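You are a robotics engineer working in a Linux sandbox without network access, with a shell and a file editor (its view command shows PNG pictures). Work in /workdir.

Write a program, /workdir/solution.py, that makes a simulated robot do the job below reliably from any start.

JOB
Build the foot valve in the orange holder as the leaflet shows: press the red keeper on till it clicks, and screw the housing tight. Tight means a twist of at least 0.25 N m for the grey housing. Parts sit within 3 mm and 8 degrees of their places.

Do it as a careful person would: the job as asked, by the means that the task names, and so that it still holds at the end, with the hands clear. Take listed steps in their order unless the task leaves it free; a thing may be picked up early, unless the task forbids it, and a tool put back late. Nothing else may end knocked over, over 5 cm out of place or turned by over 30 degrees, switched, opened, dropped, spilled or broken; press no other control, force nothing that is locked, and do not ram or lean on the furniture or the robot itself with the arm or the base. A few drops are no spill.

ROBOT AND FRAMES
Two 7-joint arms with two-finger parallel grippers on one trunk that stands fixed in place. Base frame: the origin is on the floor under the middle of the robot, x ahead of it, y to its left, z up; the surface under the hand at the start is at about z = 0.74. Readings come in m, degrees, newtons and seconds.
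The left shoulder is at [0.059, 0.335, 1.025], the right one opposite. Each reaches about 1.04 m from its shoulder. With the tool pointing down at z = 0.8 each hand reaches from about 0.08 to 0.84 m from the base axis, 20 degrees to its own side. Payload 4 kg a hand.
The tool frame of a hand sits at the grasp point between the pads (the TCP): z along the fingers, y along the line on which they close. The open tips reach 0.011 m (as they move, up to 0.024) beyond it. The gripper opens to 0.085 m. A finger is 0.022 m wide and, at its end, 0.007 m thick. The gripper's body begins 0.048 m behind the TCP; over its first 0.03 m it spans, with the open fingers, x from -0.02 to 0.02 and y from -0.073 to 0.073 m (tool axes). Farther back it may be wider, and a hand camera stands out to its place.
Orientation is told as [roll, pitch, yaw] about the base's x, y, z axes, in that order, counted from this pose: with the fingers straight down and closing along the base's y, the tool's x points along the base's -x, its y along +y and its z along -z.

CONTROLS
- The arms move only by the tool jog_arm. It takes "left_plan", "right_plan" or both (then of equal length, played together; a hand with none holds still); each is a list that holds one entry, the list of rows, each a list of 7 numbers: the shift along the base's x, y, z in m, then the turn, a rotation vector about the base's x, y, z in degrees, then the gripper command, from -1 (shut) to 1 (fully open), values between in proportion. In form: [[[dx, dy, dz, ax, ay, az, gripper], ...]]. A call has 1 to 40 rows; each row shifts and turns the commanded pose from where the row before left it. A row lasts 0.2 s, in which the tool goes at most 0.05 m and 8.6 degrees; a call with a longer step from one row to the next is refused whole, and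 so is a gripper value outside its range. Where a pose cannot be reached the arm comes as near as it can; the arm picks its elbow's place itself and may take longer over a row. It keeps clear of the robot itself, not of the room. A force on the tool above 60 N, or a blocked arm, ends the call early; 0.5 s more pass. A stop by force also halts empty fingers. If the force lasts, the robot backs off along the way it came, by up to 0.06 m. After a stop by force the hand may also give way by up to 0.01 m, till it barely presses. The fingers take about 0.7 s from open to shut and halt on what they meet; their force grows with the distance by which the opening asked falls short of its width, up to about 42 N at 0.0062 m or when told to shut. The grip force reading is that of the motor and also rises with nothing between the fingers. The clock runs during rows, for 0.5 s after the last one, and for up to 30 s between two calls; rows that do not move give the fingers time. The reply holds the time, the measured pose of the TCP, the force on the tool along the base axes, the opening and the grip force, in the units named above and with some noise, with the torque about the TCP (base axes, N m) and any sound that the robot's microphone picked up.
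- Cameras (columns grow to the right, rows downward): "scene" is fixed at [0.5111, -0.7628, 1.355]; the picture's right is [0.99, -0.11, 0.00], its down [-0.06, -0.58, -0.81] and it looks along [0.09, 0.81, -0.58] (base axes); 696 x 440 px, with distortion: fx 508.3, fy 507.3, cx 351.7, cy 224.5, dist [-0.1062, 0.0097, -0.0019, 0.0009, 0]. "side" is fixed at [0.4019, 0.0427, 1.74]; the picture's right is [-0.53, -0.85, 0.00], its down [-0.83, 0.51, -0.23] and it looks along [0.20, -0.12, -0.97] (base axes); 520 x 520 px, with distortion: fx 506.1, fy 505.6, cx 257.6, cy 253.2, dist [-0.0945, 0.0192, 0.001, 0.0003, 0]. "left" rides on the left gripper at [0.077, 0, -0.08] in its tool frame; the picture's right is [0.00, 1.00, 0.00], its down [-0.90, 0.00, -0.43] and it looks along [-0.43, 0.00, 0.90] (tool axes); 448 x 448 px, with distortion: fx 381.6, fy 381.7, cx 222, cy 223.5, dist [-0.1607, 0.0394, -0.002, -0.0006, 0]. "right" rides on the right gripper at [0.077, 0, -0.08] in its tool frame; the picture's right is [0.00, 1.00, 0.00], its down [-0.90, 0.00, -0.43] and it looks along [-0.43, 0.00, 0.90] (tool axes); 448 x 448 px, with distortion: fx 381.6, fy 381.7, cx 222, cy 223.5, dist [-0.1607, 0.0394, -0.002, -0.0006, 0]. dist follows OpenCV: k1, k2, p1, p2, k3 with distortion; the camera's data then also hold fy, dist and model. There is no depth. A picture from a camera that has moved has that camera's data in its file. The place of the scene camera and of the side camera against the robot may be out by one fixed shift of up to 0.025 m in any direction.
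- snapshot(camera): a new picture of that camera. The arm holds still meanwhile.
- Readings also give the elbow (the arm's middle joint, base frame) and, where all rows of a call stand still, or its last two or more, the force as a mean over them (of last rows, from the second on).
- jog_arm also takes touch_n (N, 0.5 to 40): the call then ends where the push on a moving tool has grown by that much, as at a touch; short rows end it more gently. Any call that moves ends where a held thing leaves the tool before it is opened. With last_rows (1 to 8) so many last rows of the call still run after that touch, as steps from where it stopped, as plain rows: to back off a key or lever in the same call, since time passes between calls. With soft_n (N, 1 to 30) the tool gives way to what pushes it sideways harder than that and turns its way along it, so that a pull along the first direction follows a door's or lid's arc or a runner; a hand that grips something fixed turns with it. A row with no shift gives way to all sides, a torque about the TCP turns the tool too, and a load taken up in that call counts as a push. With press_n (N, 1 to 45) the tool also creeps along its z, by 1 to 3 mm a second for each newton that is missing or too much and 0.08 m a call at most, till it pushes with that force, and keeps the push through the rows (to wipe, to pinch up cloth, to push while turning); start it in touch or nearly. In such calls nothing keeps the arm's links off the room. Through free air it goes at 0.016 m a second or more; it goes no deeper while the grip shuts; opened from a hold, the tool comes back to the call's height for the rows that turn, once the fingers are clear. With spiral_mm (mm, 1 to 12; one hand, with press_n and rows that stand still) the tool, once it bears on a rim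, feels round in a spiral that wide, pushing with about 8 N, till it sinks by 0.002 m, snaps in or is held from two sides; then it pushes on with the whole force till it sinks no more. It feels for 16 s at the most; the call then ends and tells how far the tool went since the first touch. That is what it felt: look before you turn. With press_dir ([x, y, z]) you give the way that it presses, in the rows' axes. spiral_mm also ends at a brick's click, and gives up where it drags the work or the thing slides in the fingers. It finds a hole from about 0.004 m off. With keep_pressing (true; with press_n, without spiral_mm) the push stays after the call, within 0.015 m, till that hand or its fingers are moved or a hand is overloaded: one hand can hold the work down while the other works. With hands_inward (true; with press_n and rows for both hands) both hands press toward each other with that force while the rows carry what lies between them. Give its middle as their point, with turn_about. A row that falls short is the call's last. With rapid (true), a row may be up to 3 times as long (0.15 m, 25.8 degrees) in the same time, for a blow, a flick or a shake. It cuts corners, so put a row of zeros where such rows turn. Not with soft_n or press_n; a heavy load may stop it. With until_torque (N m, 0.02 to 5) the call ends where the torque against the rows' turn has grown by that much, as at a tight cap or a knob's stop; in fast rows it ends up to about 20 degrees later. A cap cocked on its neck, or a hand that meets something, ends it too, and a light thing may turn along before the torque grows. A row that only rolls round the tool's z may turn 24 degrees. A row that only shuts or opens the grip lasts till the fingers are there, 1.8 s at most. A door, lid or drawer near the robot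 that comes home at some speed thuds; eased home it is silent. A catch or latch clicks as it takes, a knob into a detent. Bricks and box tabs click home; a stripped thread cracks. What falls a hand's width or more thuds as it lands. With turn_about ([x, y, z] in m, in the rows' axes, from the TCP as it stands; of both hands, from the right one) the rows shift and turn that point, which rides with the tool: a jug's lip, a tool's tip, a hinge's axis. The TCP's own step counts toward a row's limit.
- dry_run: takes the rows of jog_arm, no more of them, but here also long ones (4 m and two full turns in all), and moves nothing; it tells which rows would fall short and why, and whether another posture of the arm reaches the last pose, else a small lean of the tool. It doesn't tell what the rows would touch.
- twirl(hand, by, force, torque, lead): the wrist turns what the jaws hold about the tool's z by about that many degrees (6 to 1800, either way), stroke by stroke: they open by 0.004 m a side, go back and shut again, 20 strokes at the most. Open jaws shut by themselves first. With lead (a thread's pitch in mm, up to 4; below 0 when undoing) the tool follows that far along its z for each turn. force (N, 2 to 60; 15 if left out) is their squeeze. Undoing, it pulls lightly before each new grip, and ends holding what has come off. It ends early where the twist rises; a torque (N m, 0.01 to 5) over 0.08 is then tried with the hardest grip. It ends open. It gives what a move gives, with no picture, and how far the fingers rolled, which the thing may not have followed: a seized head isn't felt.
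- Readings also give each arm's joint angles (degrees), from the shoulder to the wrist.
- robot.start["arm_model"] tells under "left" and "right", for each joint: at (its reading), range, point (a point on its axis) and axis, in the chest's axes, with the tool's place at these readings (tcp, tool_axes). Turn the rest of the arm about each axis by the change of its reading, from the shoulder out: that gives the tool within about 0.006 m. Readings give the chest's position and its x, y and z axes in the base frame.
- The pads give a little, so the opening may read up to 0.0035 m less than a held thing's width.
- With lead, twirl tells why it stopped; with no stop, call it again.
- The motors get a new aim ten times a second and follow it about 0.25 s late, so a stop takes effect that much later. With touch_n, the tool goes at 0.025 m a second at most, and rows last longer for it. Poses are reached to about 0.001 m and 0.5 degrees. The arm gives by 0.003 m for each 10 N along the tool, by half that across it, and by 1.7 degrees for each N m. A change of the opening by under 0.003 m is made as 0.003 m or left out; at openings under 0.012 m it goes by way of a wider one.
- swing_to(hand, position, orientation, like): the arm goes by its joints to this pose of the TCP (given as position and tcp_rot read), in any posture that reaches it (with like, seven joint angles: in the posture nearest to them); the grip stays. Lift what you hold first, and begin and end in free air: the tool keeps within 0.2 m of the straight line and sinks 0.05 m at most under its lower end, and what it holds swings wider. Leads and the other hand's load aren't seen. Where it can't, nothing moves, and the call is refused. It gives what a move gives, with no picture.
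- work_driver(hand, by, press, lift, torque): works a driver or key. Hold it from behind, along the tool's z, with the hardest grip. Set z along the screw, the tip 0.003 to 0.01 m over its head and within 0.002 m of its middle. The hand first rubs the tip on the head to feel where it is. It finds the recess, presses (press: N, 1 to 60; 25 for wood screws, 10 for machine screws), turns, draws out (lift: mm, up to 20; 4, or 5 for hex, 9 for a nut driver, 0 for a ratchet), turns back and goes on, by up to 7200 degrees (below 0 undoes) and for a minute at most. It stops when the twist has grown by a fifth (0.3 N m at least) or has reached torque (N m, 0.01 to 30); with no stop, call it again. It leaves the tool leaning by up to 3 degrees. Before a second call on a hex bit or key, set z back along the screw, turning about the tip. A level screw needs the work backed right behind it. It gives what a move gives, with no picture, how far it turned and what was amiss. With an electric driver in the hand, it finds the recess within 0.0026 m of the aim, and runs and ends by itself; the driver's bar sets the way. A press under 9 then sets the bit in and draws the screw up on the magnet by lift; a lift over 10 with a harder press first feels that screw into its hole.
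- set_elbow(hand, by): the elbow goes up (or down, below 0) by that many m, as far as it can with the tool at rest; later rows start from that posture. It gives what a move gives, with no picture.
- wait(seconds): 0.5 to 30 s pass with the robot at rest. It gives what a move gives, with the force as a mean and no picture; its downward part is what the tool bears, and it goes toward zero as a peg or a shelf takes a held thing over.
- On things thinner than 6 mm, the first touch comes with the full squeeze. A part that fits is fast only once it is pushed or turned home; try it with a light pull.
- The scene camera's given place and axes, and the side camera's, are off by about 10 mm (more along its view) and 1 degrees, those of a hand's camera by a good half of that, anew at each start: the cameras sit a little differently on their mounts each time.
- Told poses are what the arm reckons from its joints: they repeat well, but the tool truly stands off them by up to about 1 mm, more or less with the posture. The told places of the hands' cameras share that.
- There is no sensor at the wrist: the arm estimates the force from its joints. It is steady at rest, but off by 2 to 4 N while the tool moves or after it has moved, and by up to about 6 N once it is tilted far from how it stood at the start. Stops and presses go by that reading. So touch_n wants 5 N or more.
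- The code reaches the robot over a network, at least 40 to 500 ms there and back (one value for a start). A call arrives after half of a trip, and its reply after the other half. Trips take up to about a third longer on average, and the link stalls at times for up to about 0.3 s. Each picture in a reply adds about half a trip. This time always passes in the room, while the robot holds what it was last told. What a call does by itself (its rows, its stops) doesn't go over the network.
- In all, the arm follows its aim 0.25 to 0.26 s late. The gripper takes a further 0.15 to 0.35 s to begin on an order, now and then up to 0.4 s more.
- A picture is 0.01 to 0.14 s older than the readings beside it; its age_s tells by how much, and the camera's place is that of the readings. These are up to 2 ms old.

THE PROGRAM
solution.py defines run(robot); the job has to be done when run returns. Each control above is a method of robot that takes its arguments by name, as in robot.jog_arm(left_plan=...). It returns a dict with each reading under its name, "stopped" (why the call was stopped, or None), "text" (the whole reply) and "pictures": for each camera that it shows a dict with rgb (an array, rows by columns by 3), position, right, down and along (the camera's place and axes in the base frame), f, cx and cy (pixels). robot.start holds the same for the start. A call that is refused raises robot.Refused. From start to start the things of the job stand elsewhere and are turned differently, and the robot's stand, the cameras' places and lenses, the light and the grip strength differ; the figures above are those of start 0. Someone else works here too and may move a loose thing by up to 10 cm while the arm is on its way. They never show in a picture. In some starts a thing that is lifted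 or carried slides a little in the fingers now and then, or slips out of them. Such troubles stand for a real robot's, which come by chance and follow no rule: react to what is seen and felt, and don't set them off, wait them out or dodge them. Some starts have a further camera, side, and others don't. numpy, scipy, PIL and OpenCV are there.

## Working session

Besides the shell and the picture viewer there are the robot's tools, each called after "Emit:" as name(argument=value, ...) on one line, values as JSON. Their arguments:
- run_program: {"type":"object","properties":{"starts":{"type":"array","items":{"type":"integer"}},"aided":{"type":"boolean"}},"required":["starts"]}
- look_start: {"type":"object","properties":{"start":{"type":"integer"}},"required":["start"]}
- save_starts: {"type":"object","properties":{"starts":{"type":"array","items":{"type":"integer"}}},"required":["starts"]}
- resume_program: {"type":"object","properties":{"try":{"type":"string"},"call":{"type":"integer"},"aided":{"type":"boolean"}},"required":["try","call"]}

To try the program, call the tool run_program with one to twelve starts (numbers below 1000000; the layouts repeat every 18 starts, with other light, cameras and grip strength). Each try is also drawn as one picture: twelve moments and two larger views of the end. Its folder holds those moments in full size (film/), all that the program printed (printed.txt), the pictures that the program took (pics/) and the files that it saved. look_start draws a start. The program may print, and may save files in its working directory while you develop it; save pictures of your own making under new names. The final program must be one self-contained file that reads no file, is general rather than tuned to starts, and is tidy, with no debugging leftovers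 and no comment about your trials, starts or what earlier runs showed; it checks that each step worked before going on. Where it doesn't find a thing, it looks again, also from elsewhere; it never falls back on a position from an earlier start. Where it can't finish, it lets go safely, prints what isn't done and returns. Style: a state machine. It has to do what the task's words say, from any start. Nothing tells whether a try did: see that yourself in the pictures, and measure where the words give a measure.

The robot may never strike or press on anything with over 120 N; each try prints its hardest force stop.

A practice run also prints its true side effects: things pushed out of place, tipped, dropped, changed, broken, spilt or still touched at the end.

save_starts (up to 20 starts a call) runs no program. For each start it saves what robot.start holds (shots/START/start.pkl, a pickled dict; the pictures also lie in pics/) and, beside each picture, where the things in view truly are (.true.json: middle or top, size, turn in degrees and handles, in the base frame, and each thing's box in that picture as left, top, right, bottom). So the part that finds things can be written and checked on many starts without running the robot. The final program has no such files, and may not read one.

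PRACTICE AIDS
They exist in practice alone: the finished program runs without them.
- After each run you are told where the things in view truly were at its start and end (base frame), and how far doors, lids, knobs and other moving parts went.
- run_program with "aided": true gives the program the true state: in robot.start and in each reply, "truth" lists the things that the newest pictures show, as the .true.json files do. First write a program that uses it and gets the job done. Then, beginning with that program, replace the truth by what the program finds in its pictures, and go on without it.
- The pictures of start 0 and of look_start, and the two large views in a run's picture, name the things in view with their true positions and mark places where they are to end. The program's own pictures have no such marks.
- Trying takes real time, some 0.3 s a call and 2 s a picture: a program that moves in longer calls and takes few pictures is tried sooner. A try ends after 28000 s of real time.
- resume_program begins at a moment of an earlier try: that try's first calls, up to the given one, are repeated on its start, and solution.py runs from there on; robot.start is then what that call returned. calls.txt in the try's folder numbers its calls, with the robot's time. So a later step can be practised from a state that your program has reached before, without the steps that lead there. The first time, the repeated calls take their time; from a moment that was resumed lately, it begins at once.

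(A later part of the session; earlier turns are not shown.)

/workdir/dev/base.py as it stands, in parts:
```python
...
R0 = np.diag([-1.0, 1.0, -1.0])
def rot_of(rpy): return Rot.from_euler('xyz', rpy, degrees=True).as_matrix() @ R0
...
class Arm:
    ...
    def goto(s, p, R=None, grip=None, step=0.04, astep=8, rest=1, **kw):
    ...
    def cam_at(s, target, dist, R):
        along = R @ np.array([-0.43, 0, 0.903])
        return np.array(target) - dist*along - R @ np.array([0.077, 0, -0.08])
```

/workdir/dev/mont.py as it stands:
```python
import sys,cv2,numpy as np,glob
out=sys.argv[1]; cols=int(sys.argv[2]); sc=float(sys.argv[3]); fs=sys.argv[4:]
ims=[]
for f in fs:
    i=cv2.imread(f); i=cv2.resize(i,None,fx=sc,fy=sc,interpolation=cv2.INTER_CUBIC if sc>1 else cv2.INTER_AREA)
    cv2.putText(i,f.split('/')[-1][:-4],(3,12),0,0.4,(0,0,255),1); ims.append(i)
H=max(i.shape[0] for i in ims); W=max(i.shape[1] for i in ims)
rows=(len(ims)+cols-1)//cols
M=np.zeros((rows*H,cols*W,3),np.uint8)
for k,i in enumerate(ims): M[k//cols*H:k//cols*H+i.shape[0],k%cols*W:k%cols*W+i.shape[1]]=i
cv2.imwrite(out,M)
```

View /tmp/a.png

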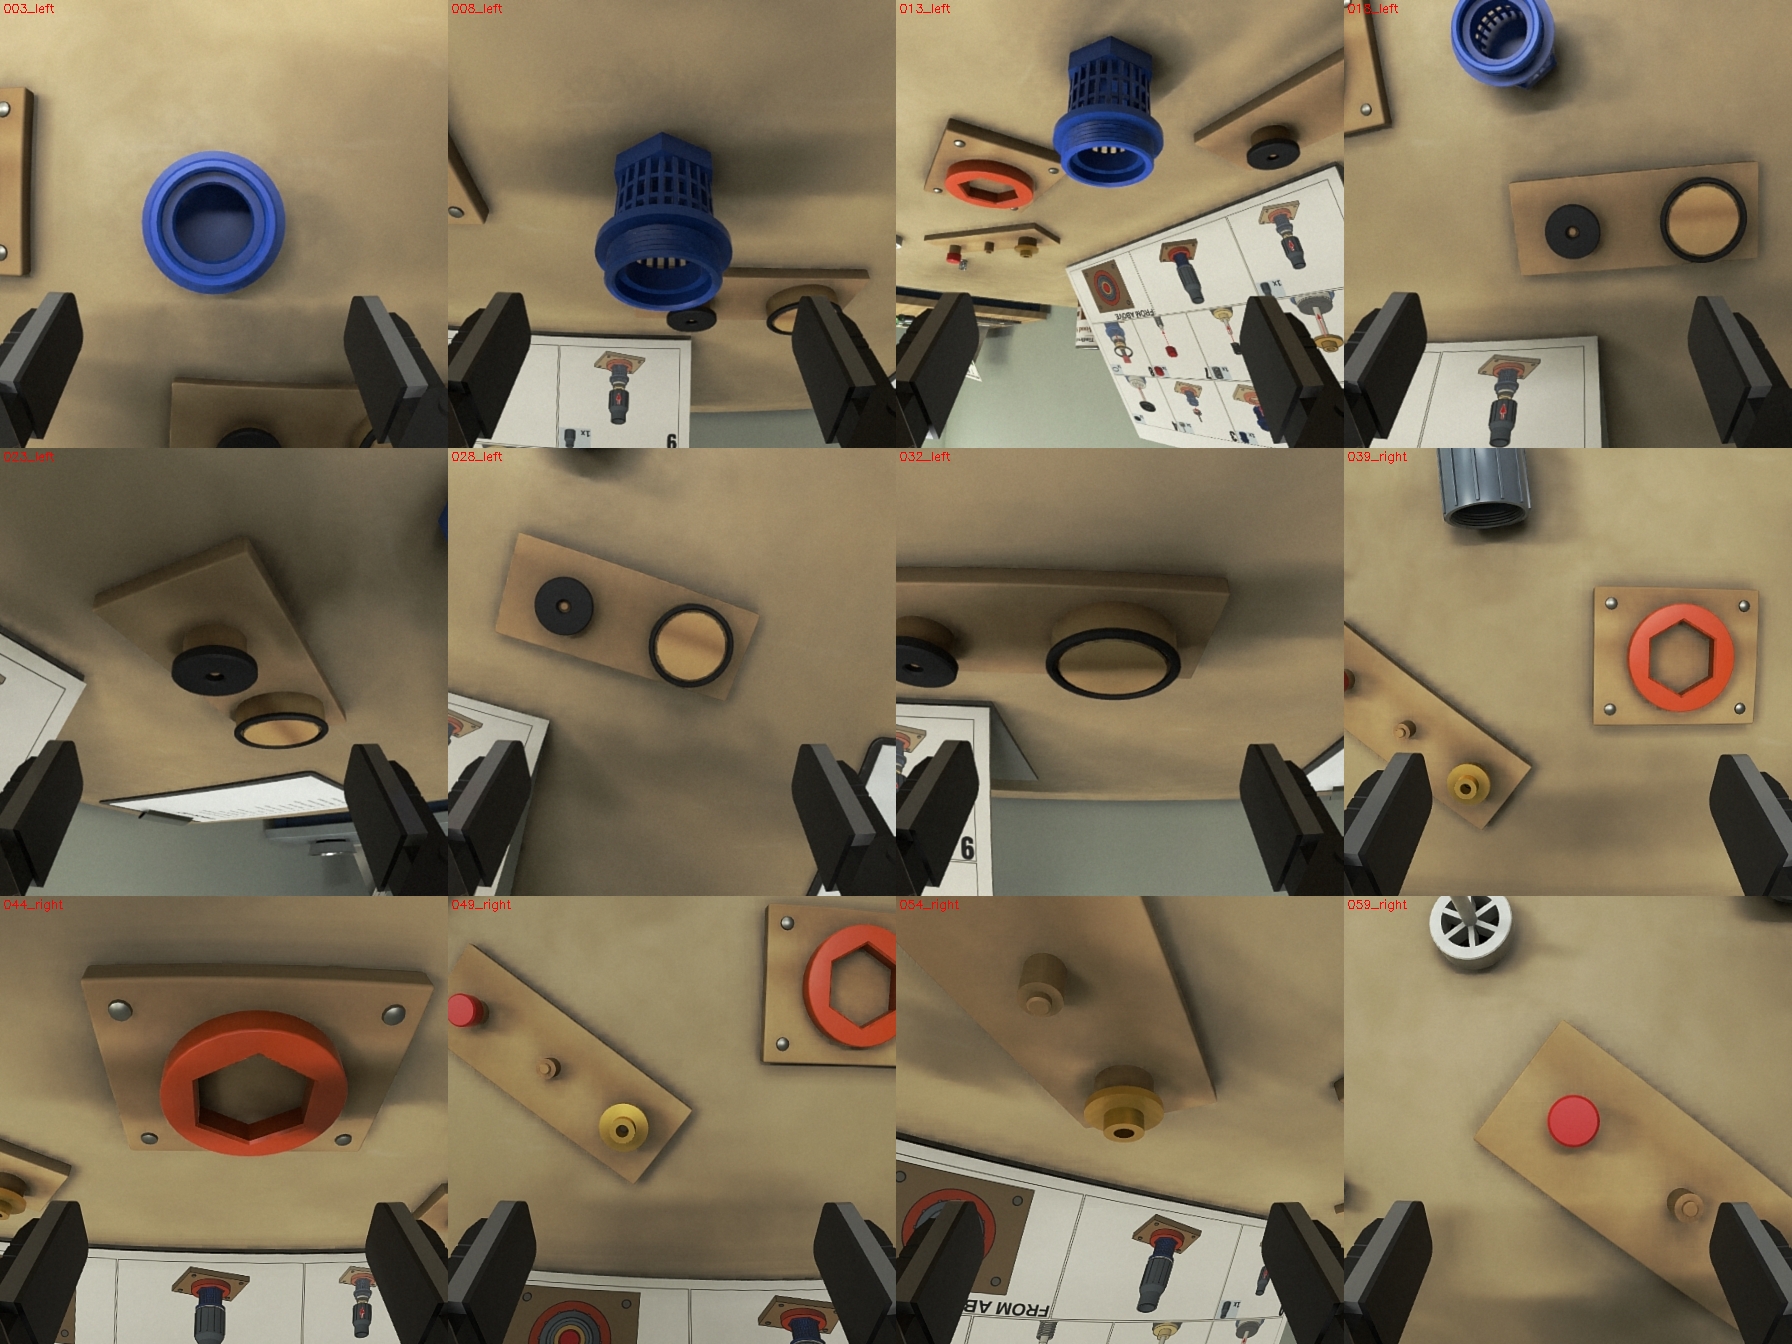

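View /tmp/b.png

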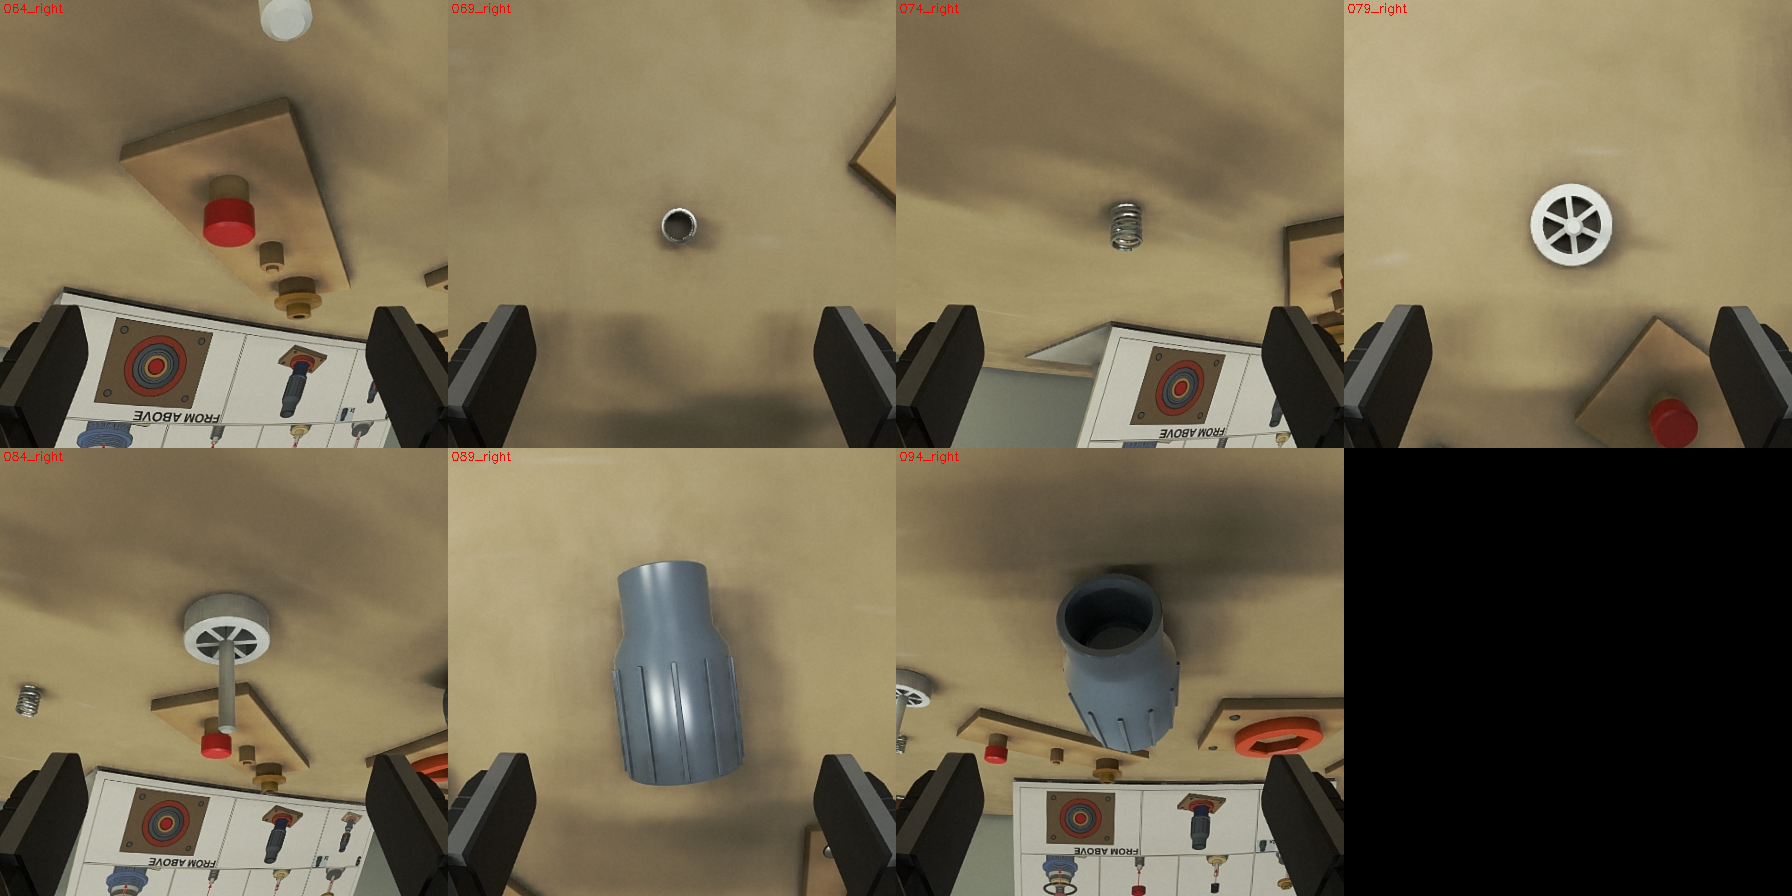

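```bash
cd /workdir; cat > dev/holders.py <<'EOF'
import pickle,cv2,numpy as np,json,glob
def K(p): return np.array([[p['f'],0,p['cx']],[0,p['fy'],p['cy']],[0,0,1]])
def toplane(p,uv,z):
    n=cv2.undistortPoints(np.array(uv,float).reshape(-1,1,2),K(p),np.array(p['dist'])).reshape(-1,2)
    d=n[:,:1]*p['right']+n[:,1:]*p['down']+p['along']
    return p['position']+d*((z-p['position'][2])/d[:,2])[:,None]
H={}
for s in range(18):
    d=pickle.load(open(f'shots/{s}/start.pkl','rb')); out=[]
    T={}
    for f in glob.glob(f'shots/{s}/pics/*.true.json'):
        for t in json.load(open(f))['things']: T[t['name']]=t
    for c in ('side','scene','left','right'):
        p=d['pictures'][c]; hsv=cv2.cvtColor(p['rgb'],cv2.COLOR_RGB2HSV)
        m=((hsv[...,0]<11)&(hsv[...,0]>2)&(hsv[...,1]>170)&(hsv[...,2]>120)).astype(np.uint8)
        n,l,st,ce=cv2.connectedComponentsWithStats(m)
        if n>1:
            k=1+np.argmax(st[1:,4]); P=toplane(p,ce[k],0.76)[0]
            if st[k,4]>300: out.append(P[:2])
    h=np.median(out,0); H[s]=h.round(3).tolist()
    dl=lambda q:np.hypot(q[0]-.059,q[1]-.335); dr=lambda q:np.hypot(q[0]-.059,q[1]+.335)
    print(s,h.round(3),'L %.2f R %.2f |'%(dl(h),dr(h)),' '.join('%s %.2f/%.2f'%(n.split()[-1][:4],dl(t['centre']),dr(t['centre'])) for n,t in sorted(T.items()) if 'strip' not in n and 'leaf' not in n))
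json.dump(H,open('dev/holders.json','w'))
EOF
python3 dev/holders.py
```

```text
0 [0.62  0.049] L 0.63 R 0.68 | o-ri 0.53/0.81 stra 0.57/0.54 flan 0.74/0.74 hous 0.97/0.70 keep 0.79/0.70 disc 0.55/0.75 spri 0.78/0.57 seat 0.86/0.77
1 [ 0.52  -0.053] L 0.60 R 0.54 | o-ri 0.49/0.72 stra 0.53/0.42 flan 0.72/0.59 hous 0.79/0.35 keep 0.77/0.53 disc 0.53/0.68 spri 0.73/0.40 seat 0.80/0.65
2 [0.517 0.055] L 0.54 R 0.60 | o-ri 0.46/0.75 stra 0.64/0.78 flan 0.69/0.64 hous 0.70/0.45 keep 0.79/0.65 disc 0.46/0.68 spri 0.63/0.56 seat 0.44/0.44
3 [0.558 0.047] L 0.58 R 0.63 | o-ri 0.64/0.89 stra 0.55/0.75 flan 0.73/0.64 hous 0.56/0.46 keep 0.73/0.55 disc 0.65/0.84 spri 0.83/0.56 seat 0.71/0.46
4 [ 0.618 -0.06 ] L 0.68 R 0.62 | o-ri 0.60/0.75 stra 0.76/0.74 flan 0.82/0.63 hous 0.60/0.38 keep 0.88/0.60 disc 0.64/0.72 spri 0.56/0.66 seat 0.93/0.53
5 [0.565 0.059] L 0.58 R 0.64 | o-ri 0.63/0.84 stra 0.70/0.72 flan 0.70/0.65 hous 0.52/0.48 keep 0.80/0.65 disc 0.60/0.76 spri 0.79/0.67 seat 0.70/0.54
6 [0.66  0.053] L 0.66 R 0.71 | o-ri 0.68/0.94 stra 0.63/0.61 flan 0.76/0.71 hous 0.86/0.85 keep 0.80/0.65 disc 0.67/0.88 spri 0.81/0.90 seat 0.86/0.63
7 [ 0.518 -0.013] L 0.58 R 0.56 | o-ri 0.55/0.81 stra 0.59/0.69 flan 0.72/0.57 hous 0.66/0.45 keep 0.82/0.58 disc 0.54/0.74 spri 0.82/0.48 seat 0.95/0.58
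8 [0.62  0.134] L 0.60 R 0.73 | o-ri 0.63/0.96 stra 0.60/0.63 flan 0.71/0.75 hous 0.47/0.58 keep 0.75/0.69 disc 0.62/0.89 spri 0.71/0.66 seat 0.52/0.87
9 [0.619 0.037] L 0.63 R 0.67 | o-ri 0.63/0.86 stra 0.85/0.75 flan 0.74/0.69 hous 0.84/0.49 keep 0.79/0.64 disc 0.65/0.81 spri 0.73/0.60 seat 0.72/0.81
10 [0.622 0.046] L 0.63 R 0.68 | o-ri 0.66/0.84 stra 0.52/0.85 flan 0.82/0.73 hous 0.66/0.53 keep 0.84/0.66 disc 0.69/0.80 spri 0.77/0.77 seat 0.56/0.73
11 [0.566 0.058] L 0.58 R 0.64 | o-ri 0.44/0.77 stra 0.58/0.88 flan 0.67/0.55 hous 0.60/0.42 keep 0.77/0.54 disc 0.49/0.75 spri 0.56/0.77 seat 0.87/0.56
12 [0.564 0.039] L 0.59 R 0.63 | o-ri 0.61/0.88 stra 0.47/0.54 flan 0.75/0.62 hous 0.94/0.64 keep 0.80/0.57 disc 0.60/0.82 spri 0.75/0.71 seat 0.49/0.70
13 [ 0.514 -0.003] L 0.57 R 0.56 | o-ri 0.53/0.74 stra 0.49/0.45 flan 0.73/0.57 hous 0.62/0.43 keep 0.83/0.58 disc 0.57/0.70 spri 0.86/0.51 seat 0.66/0.64
14 [0.614 0.152] L 0.58 R 0.74 | o-ri 0.66/0.92 stra 0.46/0.78 flan 0.64/0.66 hous 0.79/0.75 keep 0.65/0.56 disc 0.66/0.86 spri 0.75/0.80 seat 0.73/0.82
15 [0.617 0.103] L 0.60 R 0.71 | o-ri 0.63/0.84 stra 0.45/0.75 flan 0.65/0.64 hous 0.86/0.71 keep 0.71/0.59 disc 0.68/0.82 spri 0.83/0.59 seat 0.59/0.57
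16 [0.618 0.   ] L 0.65 R 0.65 | o-ri 0.56/0.81 stra 0.51/0.58 flan 0.75/0.65 hous 0.58/0.51 keep 0.82/0.62 disc 0.58/0.76 spri 0.84/0.69 seat 0.60/0.38
17 [0.611 0.09 ] L 0.60 R 0.70 | o-ri 0.56/0.85 stra 0.46/0.60 flan 0.70/0.66 hous 0.55/0.50 keep 0.76/0.61 disc 0.56/0.79 spri 0.73/0.80 seat 0.75/0.75
```

```bash
cd /workdir; cat dev/base.py > solution.py; cat >> solution.py <<'EOF'
def run(robot):
    L = Arm(robot,'left',robot.start); A = Arm(robot,'right',robot.start)
    log=[]
    H=np.array([0.558,0.047,0.76])
    def snap(arm,name):
        r=robot.snapshot(camera=arm.name)
        print(name,arm.p,arm.r[arm.name+'_tcp_rot'],arm.r[arm.name+'_joint angles'],arm.w)
        log.append((name,arm.name,r['pictures'][arm.name],arm.r))
    for arm,other,s in ((L,A,1),(A,L,-1)):
        other.goto([0.4,-0.45*s,1.05],R0)
        arm.goto([0.55,0.1*s,0.95],R0)
        for (pitch,yaw,d) in [(0,0,0.25),(0,0,0.16),(-25,0,0.16),(0,60,0.16),(0,120,0.16),(0,180,0.2),(0,120,0.25),(-30,-30,0.2)]:
            R=rot_of([0,pitch,yaw*s])
            arm.goto(arm.cam_at(H,d,R),R); snap(arm,'holder')
        arm.goto([0.45,0.35*s,0.85],R0)
        for g in (1,0.2,-0.3,-0.7,-1):
            arm.goto(arm.p,grip=g,rest=4); snap(arm,'fingers')
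        arm.goto([0.45,0.35*s,1.0],R0,grip=1)
    print(robot.dry_run(right_plan=[[[0.5,0,0,0,0,0,1]]]))
    print(robot.dry_run(right_plan=[[[0.05,0,0,0,0,0,1]]]))
    print(robot.dry_run(right_plan=[[[0.0,0,0,0,0,30,1]]*6]))
    print(robot.dry_run(right_plan=[[[0.0,0,0,0,0,-30,1]]*12]))
    r=robot.swing_to(hand='right',position=[0.5,-0.2,0.95],orientation=[0,0,170]); print(r['text'])
    print([x for x in dir(robot) if not x.startswith('_')])
    pickle.dump((log,robot.start['arm_model']),open('cal.pkl','wb'))
EOF
```

```text
(no output)
```

Emit:
run_program(starts=[3])

```text
start 3: the program ran to its end; ended at 86 s after 65 calls; force stops 0; side effects: none; picture: runs/004_start3/film.png
truly, at the start (base frame, m): blue strainer middle [0.586, 0.196, 0.769], turned -28.0 degrees; stemmed seat middle [0.503, -0.214, 0.764], turned 127.0 degrees; rubber disc middle [0.694, 0.212, 0.761], turned -93.0 degrees; brass flange middle [0.65, -0.085, 0.764], turned -127.0 degrees; steel spring middle [0.615, -0.278, 0.747], turned 53.0 degrees; black o-ring middle [0.698, 0.287, 0.761], turned -93.0 degrees; red keeper middle [0.584, -0.173, 0.764], turned -127.0 degrees; grey housing middle [0.442, -0.075, 0.766], turned -173.0 degrees; long bobbin strip middle [0.617, -0.129, 0.751], turned -127.0 degrees; short bobbin strip middle [0.696, 0.25, 0.751], turned -93.0 degrees; foot valve leaflet middle [0.86, 0.003, 0.873], turned -92.0 degrees
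truly, at the end (base frame, m): blue strainer middle [0.586, 0.196, 0.769], turned -28.0 degrees; stemmed seat middle [0.503, -0.214, 0.764], turned 127.0 degrees; rubber disc middle [0.694, 0.212, 0.761], turned -93.0 degrees; brass flange middle [0.65, -0.085, 0.764], turned -127.0 degrees; steel spring middle [0.615, -0.278, 0.747], turned 53.0 degrees; black o-ring middle [0.698, 0.287, 0.761], turned -93.0 degrees; red keeper middle [0.584, -0.173, 0.764], turned -127.0 degrees; grey housing middle [0.442, -0.075, 0.766], turned -173.0 degrees; long bobbin strip middle [0.617, -0.129, 0.751], turned -127.0 degrees; foot valve leaflet middle [0.86, 0.003, 0.873], turned -92.0 degrees
9, 54.6, -18.8, 56.5, 16.0, 71.1, -45.3] 0.0852
holder [0.5727 0.0736 0.9048] [0.2, -0.2, -120.1] [28.9, 57.6, -29.4, 44.3, 24.9, 82.6, 10.8] 0.0852
holder [0.508  0.0182 0.8426] [0.0, -29.8, 30.3] [13.2, 42.4, -41.1, 110.1, 87.1, 30.4, 94.0] 0.0852
fingers [ 0.45   -0.3498  0.8499] [0.1, -0.3, -0.3] [-40.4, 39.7, -56.0, 112.4, 42.8, 51.2, 141.5] 0.0852
fingers [ 0.4501 -0.3497  0.8499] [-0.2, 0.1, -0.3] [-39.9, 39.8, -55.8, 112.0, 42.7, 51.8, 141.3] 0.0512
fingers [ 0.4501 -0.3497  0.8499] [-0.2, 0.1, -0.3] [-39.9, 39.8, -55.8, 112.0, 42.7, 51.8, 141.3] 0.0304
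fingers [ 0.4501 -0.3497  0.8499] [-0.2, 0.1, -0.3] [-39.9, 39.8, -55.8, 112.0, 42.7, 51.8, 141.3] 0.0124
fingers [ 0.4501 -0.3497  0.8499] [-0.2, 0.1, -0.3] [-39.9, 39.8, -55.8, 112.0, 42.7, 51.8, 141.3] 0.0
{'stopped': None, 'text': 'right hand would fall short: row 1 (row 1: joint 7 at its end (1 is at the shoulder); short by 0.216 m and 0.0 degrees; no clear posture reaches the last pose from here)', 'right hand would fall short': 'row 1 (row 1: joint 7 at its end (1 is at the shoulder); short by 0.216 m and 0.0 degrees; no clear posture reaches the last pose from here)', 'pictures': {}}
{'stopped': None, 'text': 'every row is in reach', 'every row is in reach': '', 'pictures': {}}
{'stopped': None, 'text': 'right hand would fall short: row 3, 4, 5, 6 (row 3: joint 6, 7 at its end (1 is at the shoulder); short by 0.002 m and 26.0 degrees; another posture of the arm reaches the last pose)', 'right hand would fall short': 'row 3, 4, 5, 6 (row 3: joint 6, 7 at its end (1 is at the shoulder); short by 0.002 m and 26.0 degrees; another posture of the arm reaches the last pose)', 'pictures': {}}
{'stopped': None, 'text': 'every row is in reach', 'every row is in reach': '', 'pictures': {}}
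time: 85.5
left_position: [0.3998, 0.45, 1.0501]
left_tcp_rot: [0.1, -0.1, 0.4]
left_ft_force: [-2.0, 2.4, -0.6]
left_wrist_torque: [-0.42, -0.56, 0.01]
left_grip_width: 0.0852
left_finger_force: 0.1
left_joint angles: [-74.2, 22.1, -75.4, 95.9, 21.9, 79.0, 175.1]
left_elbow: [0.092, 0.48, 1.417]
right_position: [0.4999, -0.1996, 0.9503]
right_tcp_rot: [0.1, -0.2, 170.1]
right_ft_force: [0.7, 2.3, 0.0]
right_wrist_torque: [-0.27, -0.03, -0.1]
right_grip_width: 0.0848
right_finger_force: 0.0
right_joint angles: [42.8, 28.7, 40.0, 93.0, -19.7, 65.7, -7.9]
right_elbow: [0.2161, -0.1949, 1.392]
chest position: [0.0002, -0.0001, 1.0247]
chest axes: [[1.0, 0.0, 0.0], [0.0, 1.0, 0.0], [0.0, 0.0, 1.0]]
['Refused', 'start']
```

```bash
cd /workdir; head -24 runs/004_start3/printed.txt; python3 dev/mont.py /tmp/a.png 5 0.8 $(ls runs/004_start3/pics/*.png | grep -v 000_ | tail -13); python3 -c "
import cv2,numpy as np
def c(f,x0,y0,s=220):
    i=cv2.imread(f)[y0:y0+s,x0:x0+s][::-1,::-1]
    return cv2.resize(i,(660,660),interpolation=cv2.INTER_CUBIC)
P='runs/003_start3/pics/'
cv2.imwrite('/tmp/b.png',np.vstack([np.hstack([c(P+'044_right.png',140,80),c(P+'013_left.png',100,10)]),np.hstack([c(P+'084_right.png',140,130,170),c(P+'054_right.png',100,50,210)])]))
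"
```

```text
holder [0.5273 0.0462 0.9062] [0.1, 0.0, 0.1] [14.0, 43.1, -32.3, 76.1, 23.4, 67.4, 131.7] 0.0852
holder [0.5663 0.047  0.8238] [0.0, 0.1, 0.1] [14.3, 52.6, -29.8, 73.3, 26.8, 61.1, 132.7] 0.0852
holder [0.5383 0.048  0.823 ] [0.1, -25.0, -0.2] [37.4, 38.2, -2.2, 105.1, 46.4, 23.5, 100.3] 0.0852
holder [0.5616 0.054  0.825 ] [-0.1, 0.0, 60.0] [22.9, 48.3, -11.0, 75.9, 9.9, 56.7, 84.3] 0.0852
holder [0.5537 0.0538 0.8231] [0.1, 0.0, 120.0] [30.9, 46.9, 3.5, 77.9, -3.2, 55.3, 33.3] 0.0852
holder [0.567  0.0466 0.8607] [-0.1, 0.1, 179.8] [39.4, 46.7, 20.0, 72.4, -16.0, 63.5, -17.8] 0.0852
holder [0.5737 0.0201 0.906 ] [0.1, -0.5, 120.1] [33.3, 46.3, 5.1, 62.3, -3.7, 72.0, 31.3] 0.0852
holder [0.507  0.0758 0.843 ] [-0.2, -29.9, -29.9] [34.6, 30.1, 7.2, 121.8, 66.8, -4.4, 112.8] 0.0852
fingers [0.45   0.3497 0.8506] [0.1, 0.1, -0.3] [-33.0, 34.2, -43.1, 112.2, 32.2, 46.3, 152.0] 0.0852
fingers [0.45   0.3497 0.8506] [0.1, 0.1, -0.3] [-33.0, 34.2, -43.1, 112.2, 32.2, 46.3, 152.0] 0.0512
fingers [0.45   0.3497 0.8506] [0.1, 0.1, -0.3] [-33.0, 34.2, -43.1, 112.2, 32.2, 46.3, 152.0] 0.0292
fingers [0.45   0.3497 0.8506] [0.1, 0.1, -0.3] [-33.0, 34.2, -43.1, 112.2, 32.2, 46.3, 152.0] 0.0124
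fingers [0.45   0.3497 0.8506] [0.1, 0.1, -0.3] [-33.0, 34.2, -43.1, 112.2, 32.2, 46.3, 152.0] 0.0
holder [0.5274 0.0467 0.9069] [0.0, -0.2, -0.1] [16.8, 57.0, -56.6, 61.6, 45.3, 81.5, 115.2] 0.0852
holder [0.566 0.047 0.824] [0.0, -0.2, -0.1] [17.3, 65.1, -52.8, 58.5, 48.4, 75.6, 118.1] 0.0852
holder [0.5389 0.0468 0.8221] [-0.2, -24.8, 0.3] [23.4, 52.3, -41.9, 90.1, 71.8, 53.2, 82.4] 0.0852
holder [0.5617 0.0399 0.8242] [0.1, 0.3, -60.1] [18.9, 61.1, -43.1, 61.0, 39.0, 70.9, 61.9] 0.0852
holder [0.5539 0.0401 0.8245] [-0.1, 0.0, -120.1] [23.3, 57.3, -31.1, 62.8, 28.0, 66.9, 6.7] 0.0852
holder [0.5668 0.0469 0.8611] [-0.1, 0.0, -180.0] [28.9, 54.6, -18.8, 56.5, 16.0, 71.1, -45.3] 0.0852
holder [0.5727 0.0736 0.9048] [0.2, -0.2, -120.1] [28.9, 57.6, -29.4, 44.3, 24.9, 82.6, 10.8] 0.0852
holder [0.508  0.0182 0.8426] [0.0, -29.8, 30.3] [13.2, 42.4, -41.1, 110.1, 87.1, 30.4, 94.0] 0.0852
fingers [ 0.45   -0.3498  0.8499] [0.1, -0.3, -0.3] [-40.4, 39.7, -56.0, 112.4, 42.8, 51.2, 141.5] 0.0852
fingers [ 0.4501 -0.3497  0.8499] [-0.2, 0.1, -0.3] [-39.9, 39.8, -55.8, 112.0, 42.7, 51.8, 141.3] 0.0512
fingers [ 0.4501 -0.3497  0.8499] [-0.2, 0.1, -0.3] [-39.9, 39.8, -55.8, 112.0, 42.7, 51.8, 141.3] 0.0304
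```

View /tmp/a.png

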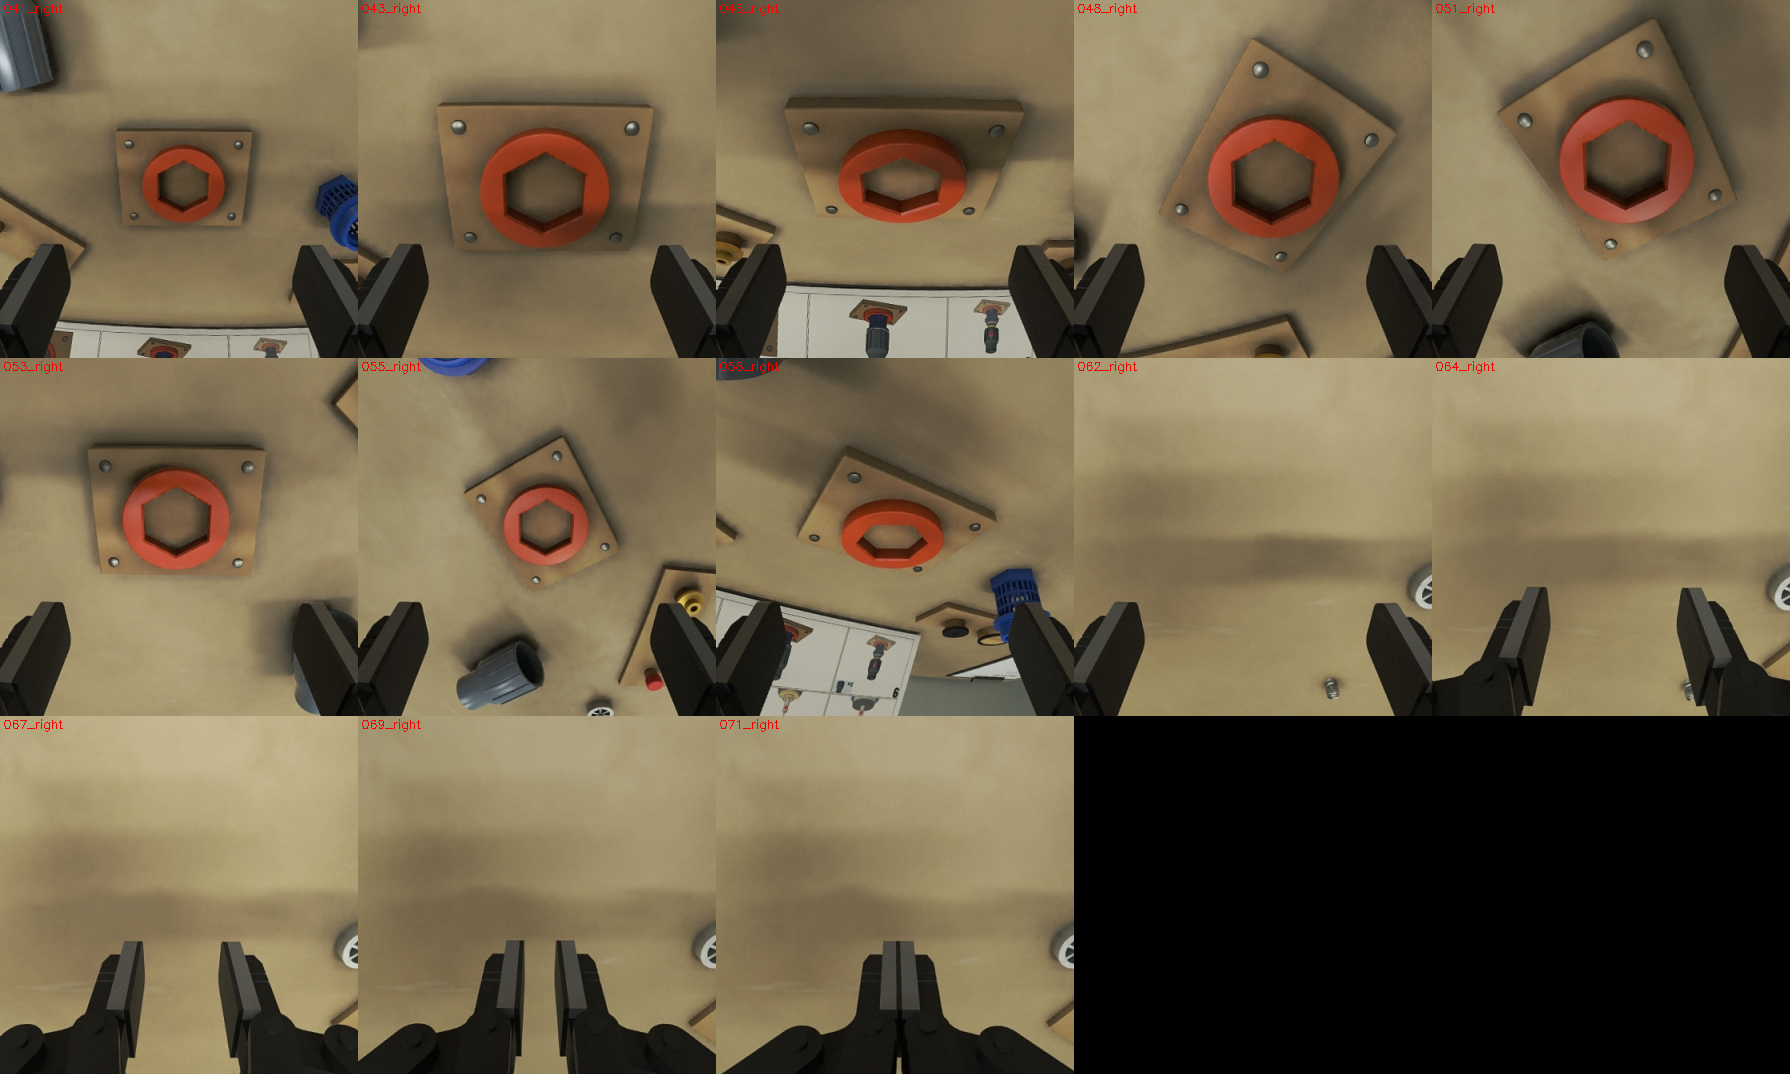

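View /tmp/b.png

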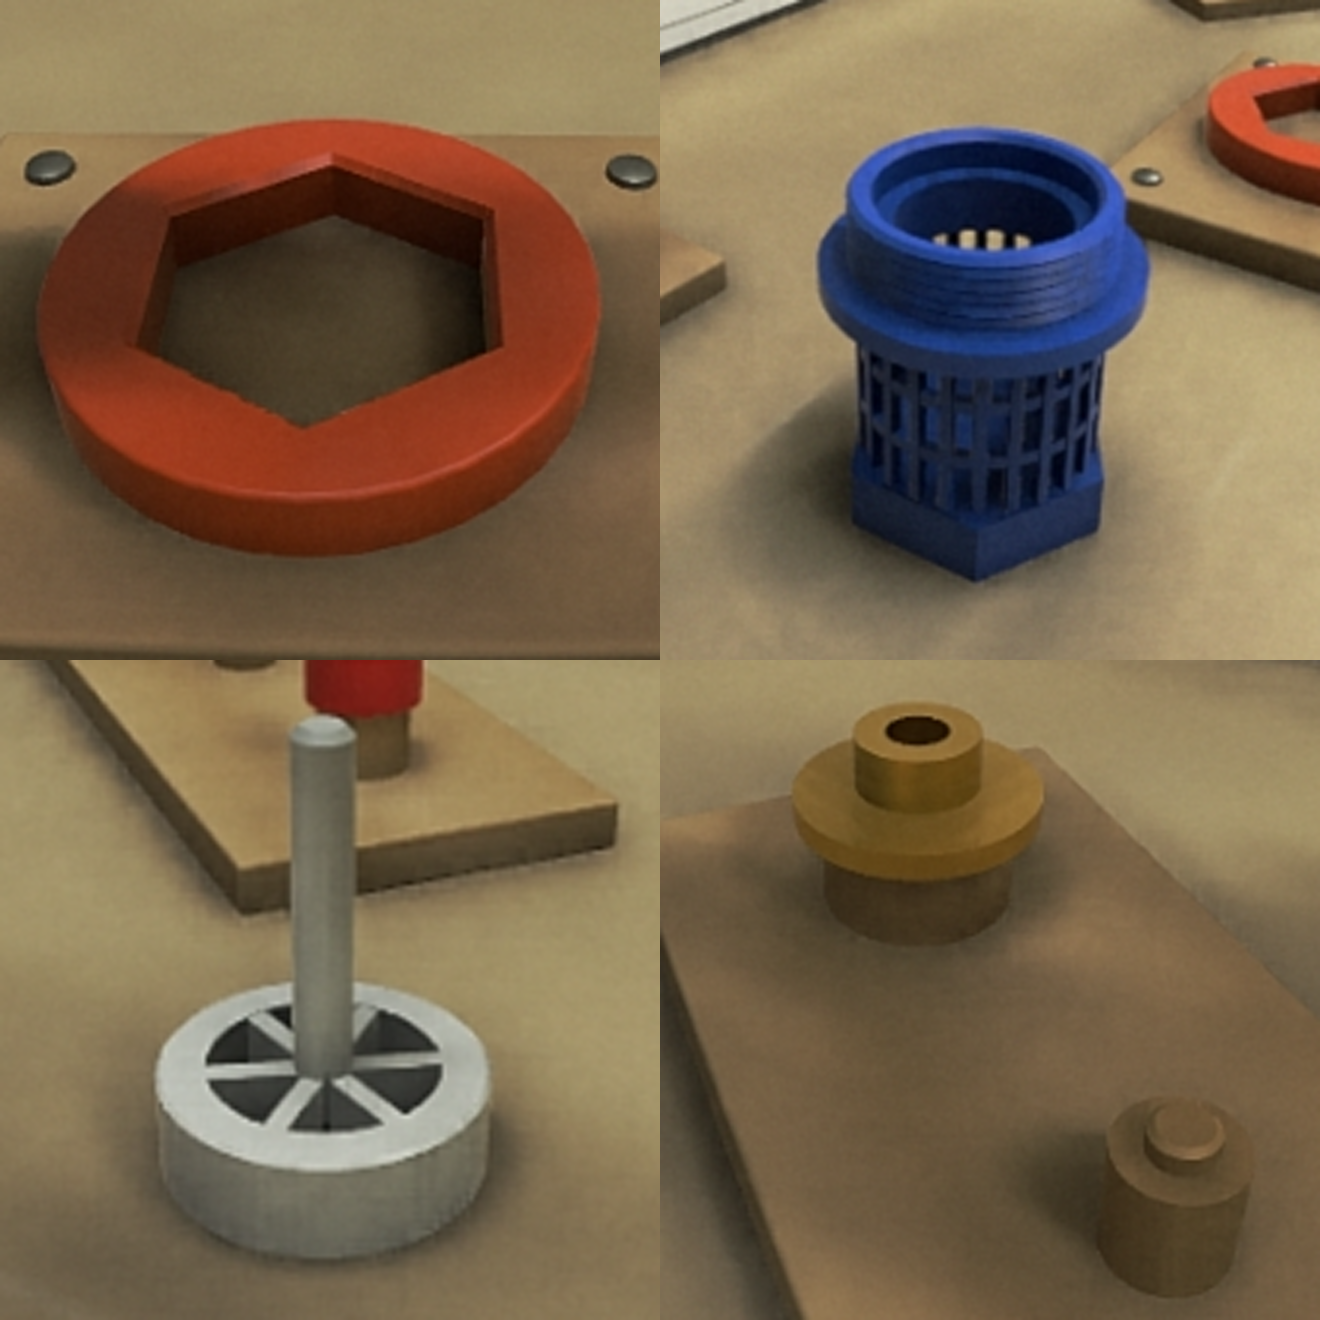

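```bash
cd /workdir; cat > dev/geo0.py <<'EOF'
# quick bundle adjustment on the four screws + ring circle, to measure geometry
import pickle,cv2,numpy as np,sys
from scipy.optimize import least_squares
from scipy.spatial.transform import Rotation as Rot
from scipy import ndimage as ni
sys.path.insert(0,'dev'); from base import *
log,model=pickle.load(open('runs/004_start3/cal.pkl','rb'))
for name,h,p,r in log[:3]+log[13:16]:
    R=rot_of(r[h+'_tcp_rot']); P=np.array(r[h+'_position'])
    print(h,(R.T@(p['position']-P)*1000).round(2),(R.T@p['along']).round(4),(R.T@p['right']).round(4),p['f'],p['cx'],p['cy'],p['age_s'])
for s in range(18):
    d=pickle.load(open(f'shots/{s}/start.pkl','rb'))
    for h in ('left',):
        p=d['pictures'][h]; R=rot_of(d[h+'_tcp_rot']); P=np.array(d[h+'_position'])
        print(s,h,(R.T@(p['position']-P)*1000).round(1),(R.T@p['along']).round(3),p['f'],p['cx'],p['cy'],p['dist'],p['rgb'].shape, np.median(p['rgb'].reshape(-1,3),0))
EOF
python3 dev/geo0.py; python3 dev/mont.py /tmp/a.png 6 0.65 shots/{0,1,2,3,4,5,6,7,8,9,10,11,12,13,14,15,16,17}/pics/000_right.png
```

```text
left [ 76.4   -0.13 -80.  ] [-0.4302 -0.0028  0.9027] [-0.0016  1.      0.0023] 381.6 222.0 223.5 0.086
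left [ 77.04  -0.57 -80.37] [-0.4311 -0.002   0.9022] [-0.0018  1.      0.0014] 381.6 222.0 223.5 0.088
left [ 76.44  -0.52 -79.78] [-0.431  -0.002   0.9024] [-0.0011  1.      0.0017] 381.6 222.0 223.5 0.098
right [ 77.22  -0.34 -81.07] [-0.4305 -0.0024  0.9025] [-7.0e-04  1.0e+00  2.4e-03] 381.6 222.0 223.5 0.079
right [ 76.92  -0.53 -80.67] [-0.4302 -0.0014  0.9027] [-4.0e-04  1.0e+00  1.3e-03] 381.6 222.0 223.5 0.065
right [ 76.64   0.16 -81.13] [-0.4297 -0.0017  0.9029] [-7.0e-04  1.0e+00  1.6e-03] 381.6 222.0 223.5 0.078
0 left [ 77.8   0.3 -79.9] [-0.43  -0.     0.903] 381.6 222.0 223.5 [-0.1607  0.0394 -0.002  -0.0006  0.    ] (448, 448, 3) [181. 162. 111.]
1 left [ 76.6   0.6 -80.3] [-0.431 -0.002  0.902] 381.6 222.0 223.5 [-0.1607  0.0394 -0.002  -0.0006  0.    ] (448, 448, 3) [192. 166. 110.]
2 left [ 76.5  -0.6 -79.9] [-0.43   0.     0.903] 381.6 222.0 223.5 [-0.1607  0.0394 -0.002  -0.0006  0.    ] (448, 448, 3) [199. 171. 120.]
3 left [ 76.6  -0.4 -80. ] [-0.43  -0.002  0.903] 381.6 222.0 223.5 [-0.1607  0.0394 -0.002  -0.0006  0.    ] (448, 448, 3) [165. 143. 105.]
4 left [ 77.   -0.8 -80. ] [-0.43  -0.002  0.903] 381.6 222.0 223.5 [-0.1607  0.0394 -0.002  -0.0006  0.    ] (448, 448, 3) [191. 161. 115.]
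5 left [ 75.7  -0.1 -78.9] [-0.43  -0.     0.903] 381.6 222.0 223.5 [-0.1607  0.0394 -0.002  -0.0006  0.    ] (448, 448, 3) [187. 166. 118.]
6 left [ 76.3  -0.6 -80.1] [-0.431  0.001  0.902] 381.6 222.0 223.5 [-0.1607  0.0394 -0.002  -0.0006  0.    ] (448, 448, 3) [157. 137.  94.]
7 left [ 76.7  -0.5 -79.8] [-0.43   0.001  0.903] 381.6 222.0 223.5 [-0.1607  0.0394 -0.002  -0.0006  0.    ] (448, 448, 3) [132. 111.  77.]
8 left [ 77.1   0.3 -80.2] [-0.43   0.     0.903] 381.6 222.0 223.5 [-0.1607  0.0394 -0.002  -0.0006  0.    ] (448, 448, 3) [180. 155. 109.]
9 left [ 77.5   0.3 -80.3] [-0.429 -0.     0.903] 381.6 222.0 223.5 [-0.1607  0.0394 -0.002  -0.0006  0.    ] (448, 448, 3) [175. 155. 111.]
10 left [ 76.7  -0.7 -80.1] [-0.43   0.002  0.903] 381.6 222.0 223.5 [-0.1607  0.0394 -0.002  -0.0006  0.    ] (448, 448, 3) [164. 142.  99.]
11 left [ 77.7  -0.1 -80. ] [-0.43  -0.001  0.903] 381.6 222.0 223.5 [-0.1607  0.0394 -0.002  -0.0006  0.    ] (448, 448, 3) [154. 134.  97.]
12 left [ 76.7   0.6 -80. ] [-0.43  -0.     0.903] 381.6 222.0 223.5 [-0.1607  0.0394 -0.002  -0.0006  0.    ] (448, 448, 3) [175. 152. 109.]
13 left [ 76.3   0.5 -80.2] [-0.428 -0.001  0.904] 381.6 222.0 223.5 [-0.1607  0.0394 -0.002  -0.0006  0.    ] (448, 448, 3) [154. 128.  86.]
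14 left [ 76.2  -0.5 -80. ] [-0.43   0.001  0.903] 381.6 222.0 223.5 [-0.1607  0.0394 -0.002  -0.0006  0.    ] (448, 448, 3) [159. 137.  91.]
15 left [ 75.9  -0.4 -79.9] [-0.429  0.001  0.903] 381.6 222.0 223.5 [-0.1607  0.0394 -0.002  -0.0006  0.    ] (448, 448, 3) [190. 156. 106.]
16 left [ 76.4   0.4 -80.4] [-0.43  -0.     0.903] 381.6 222.0 223.5 [-0.1607  0.0394 -0.002  -0.0006  0.    ] (448, 448, 3) [171. 156. 121.]
17 left [ 77.    0.8 -80.2] [-0.43  -0.     0.903] 381.6 222.0 223.5 [-0.1607  0.0394 -0.002  -0.0006  0.    ] (448, 448, 3) [164. 134.  92.]
```

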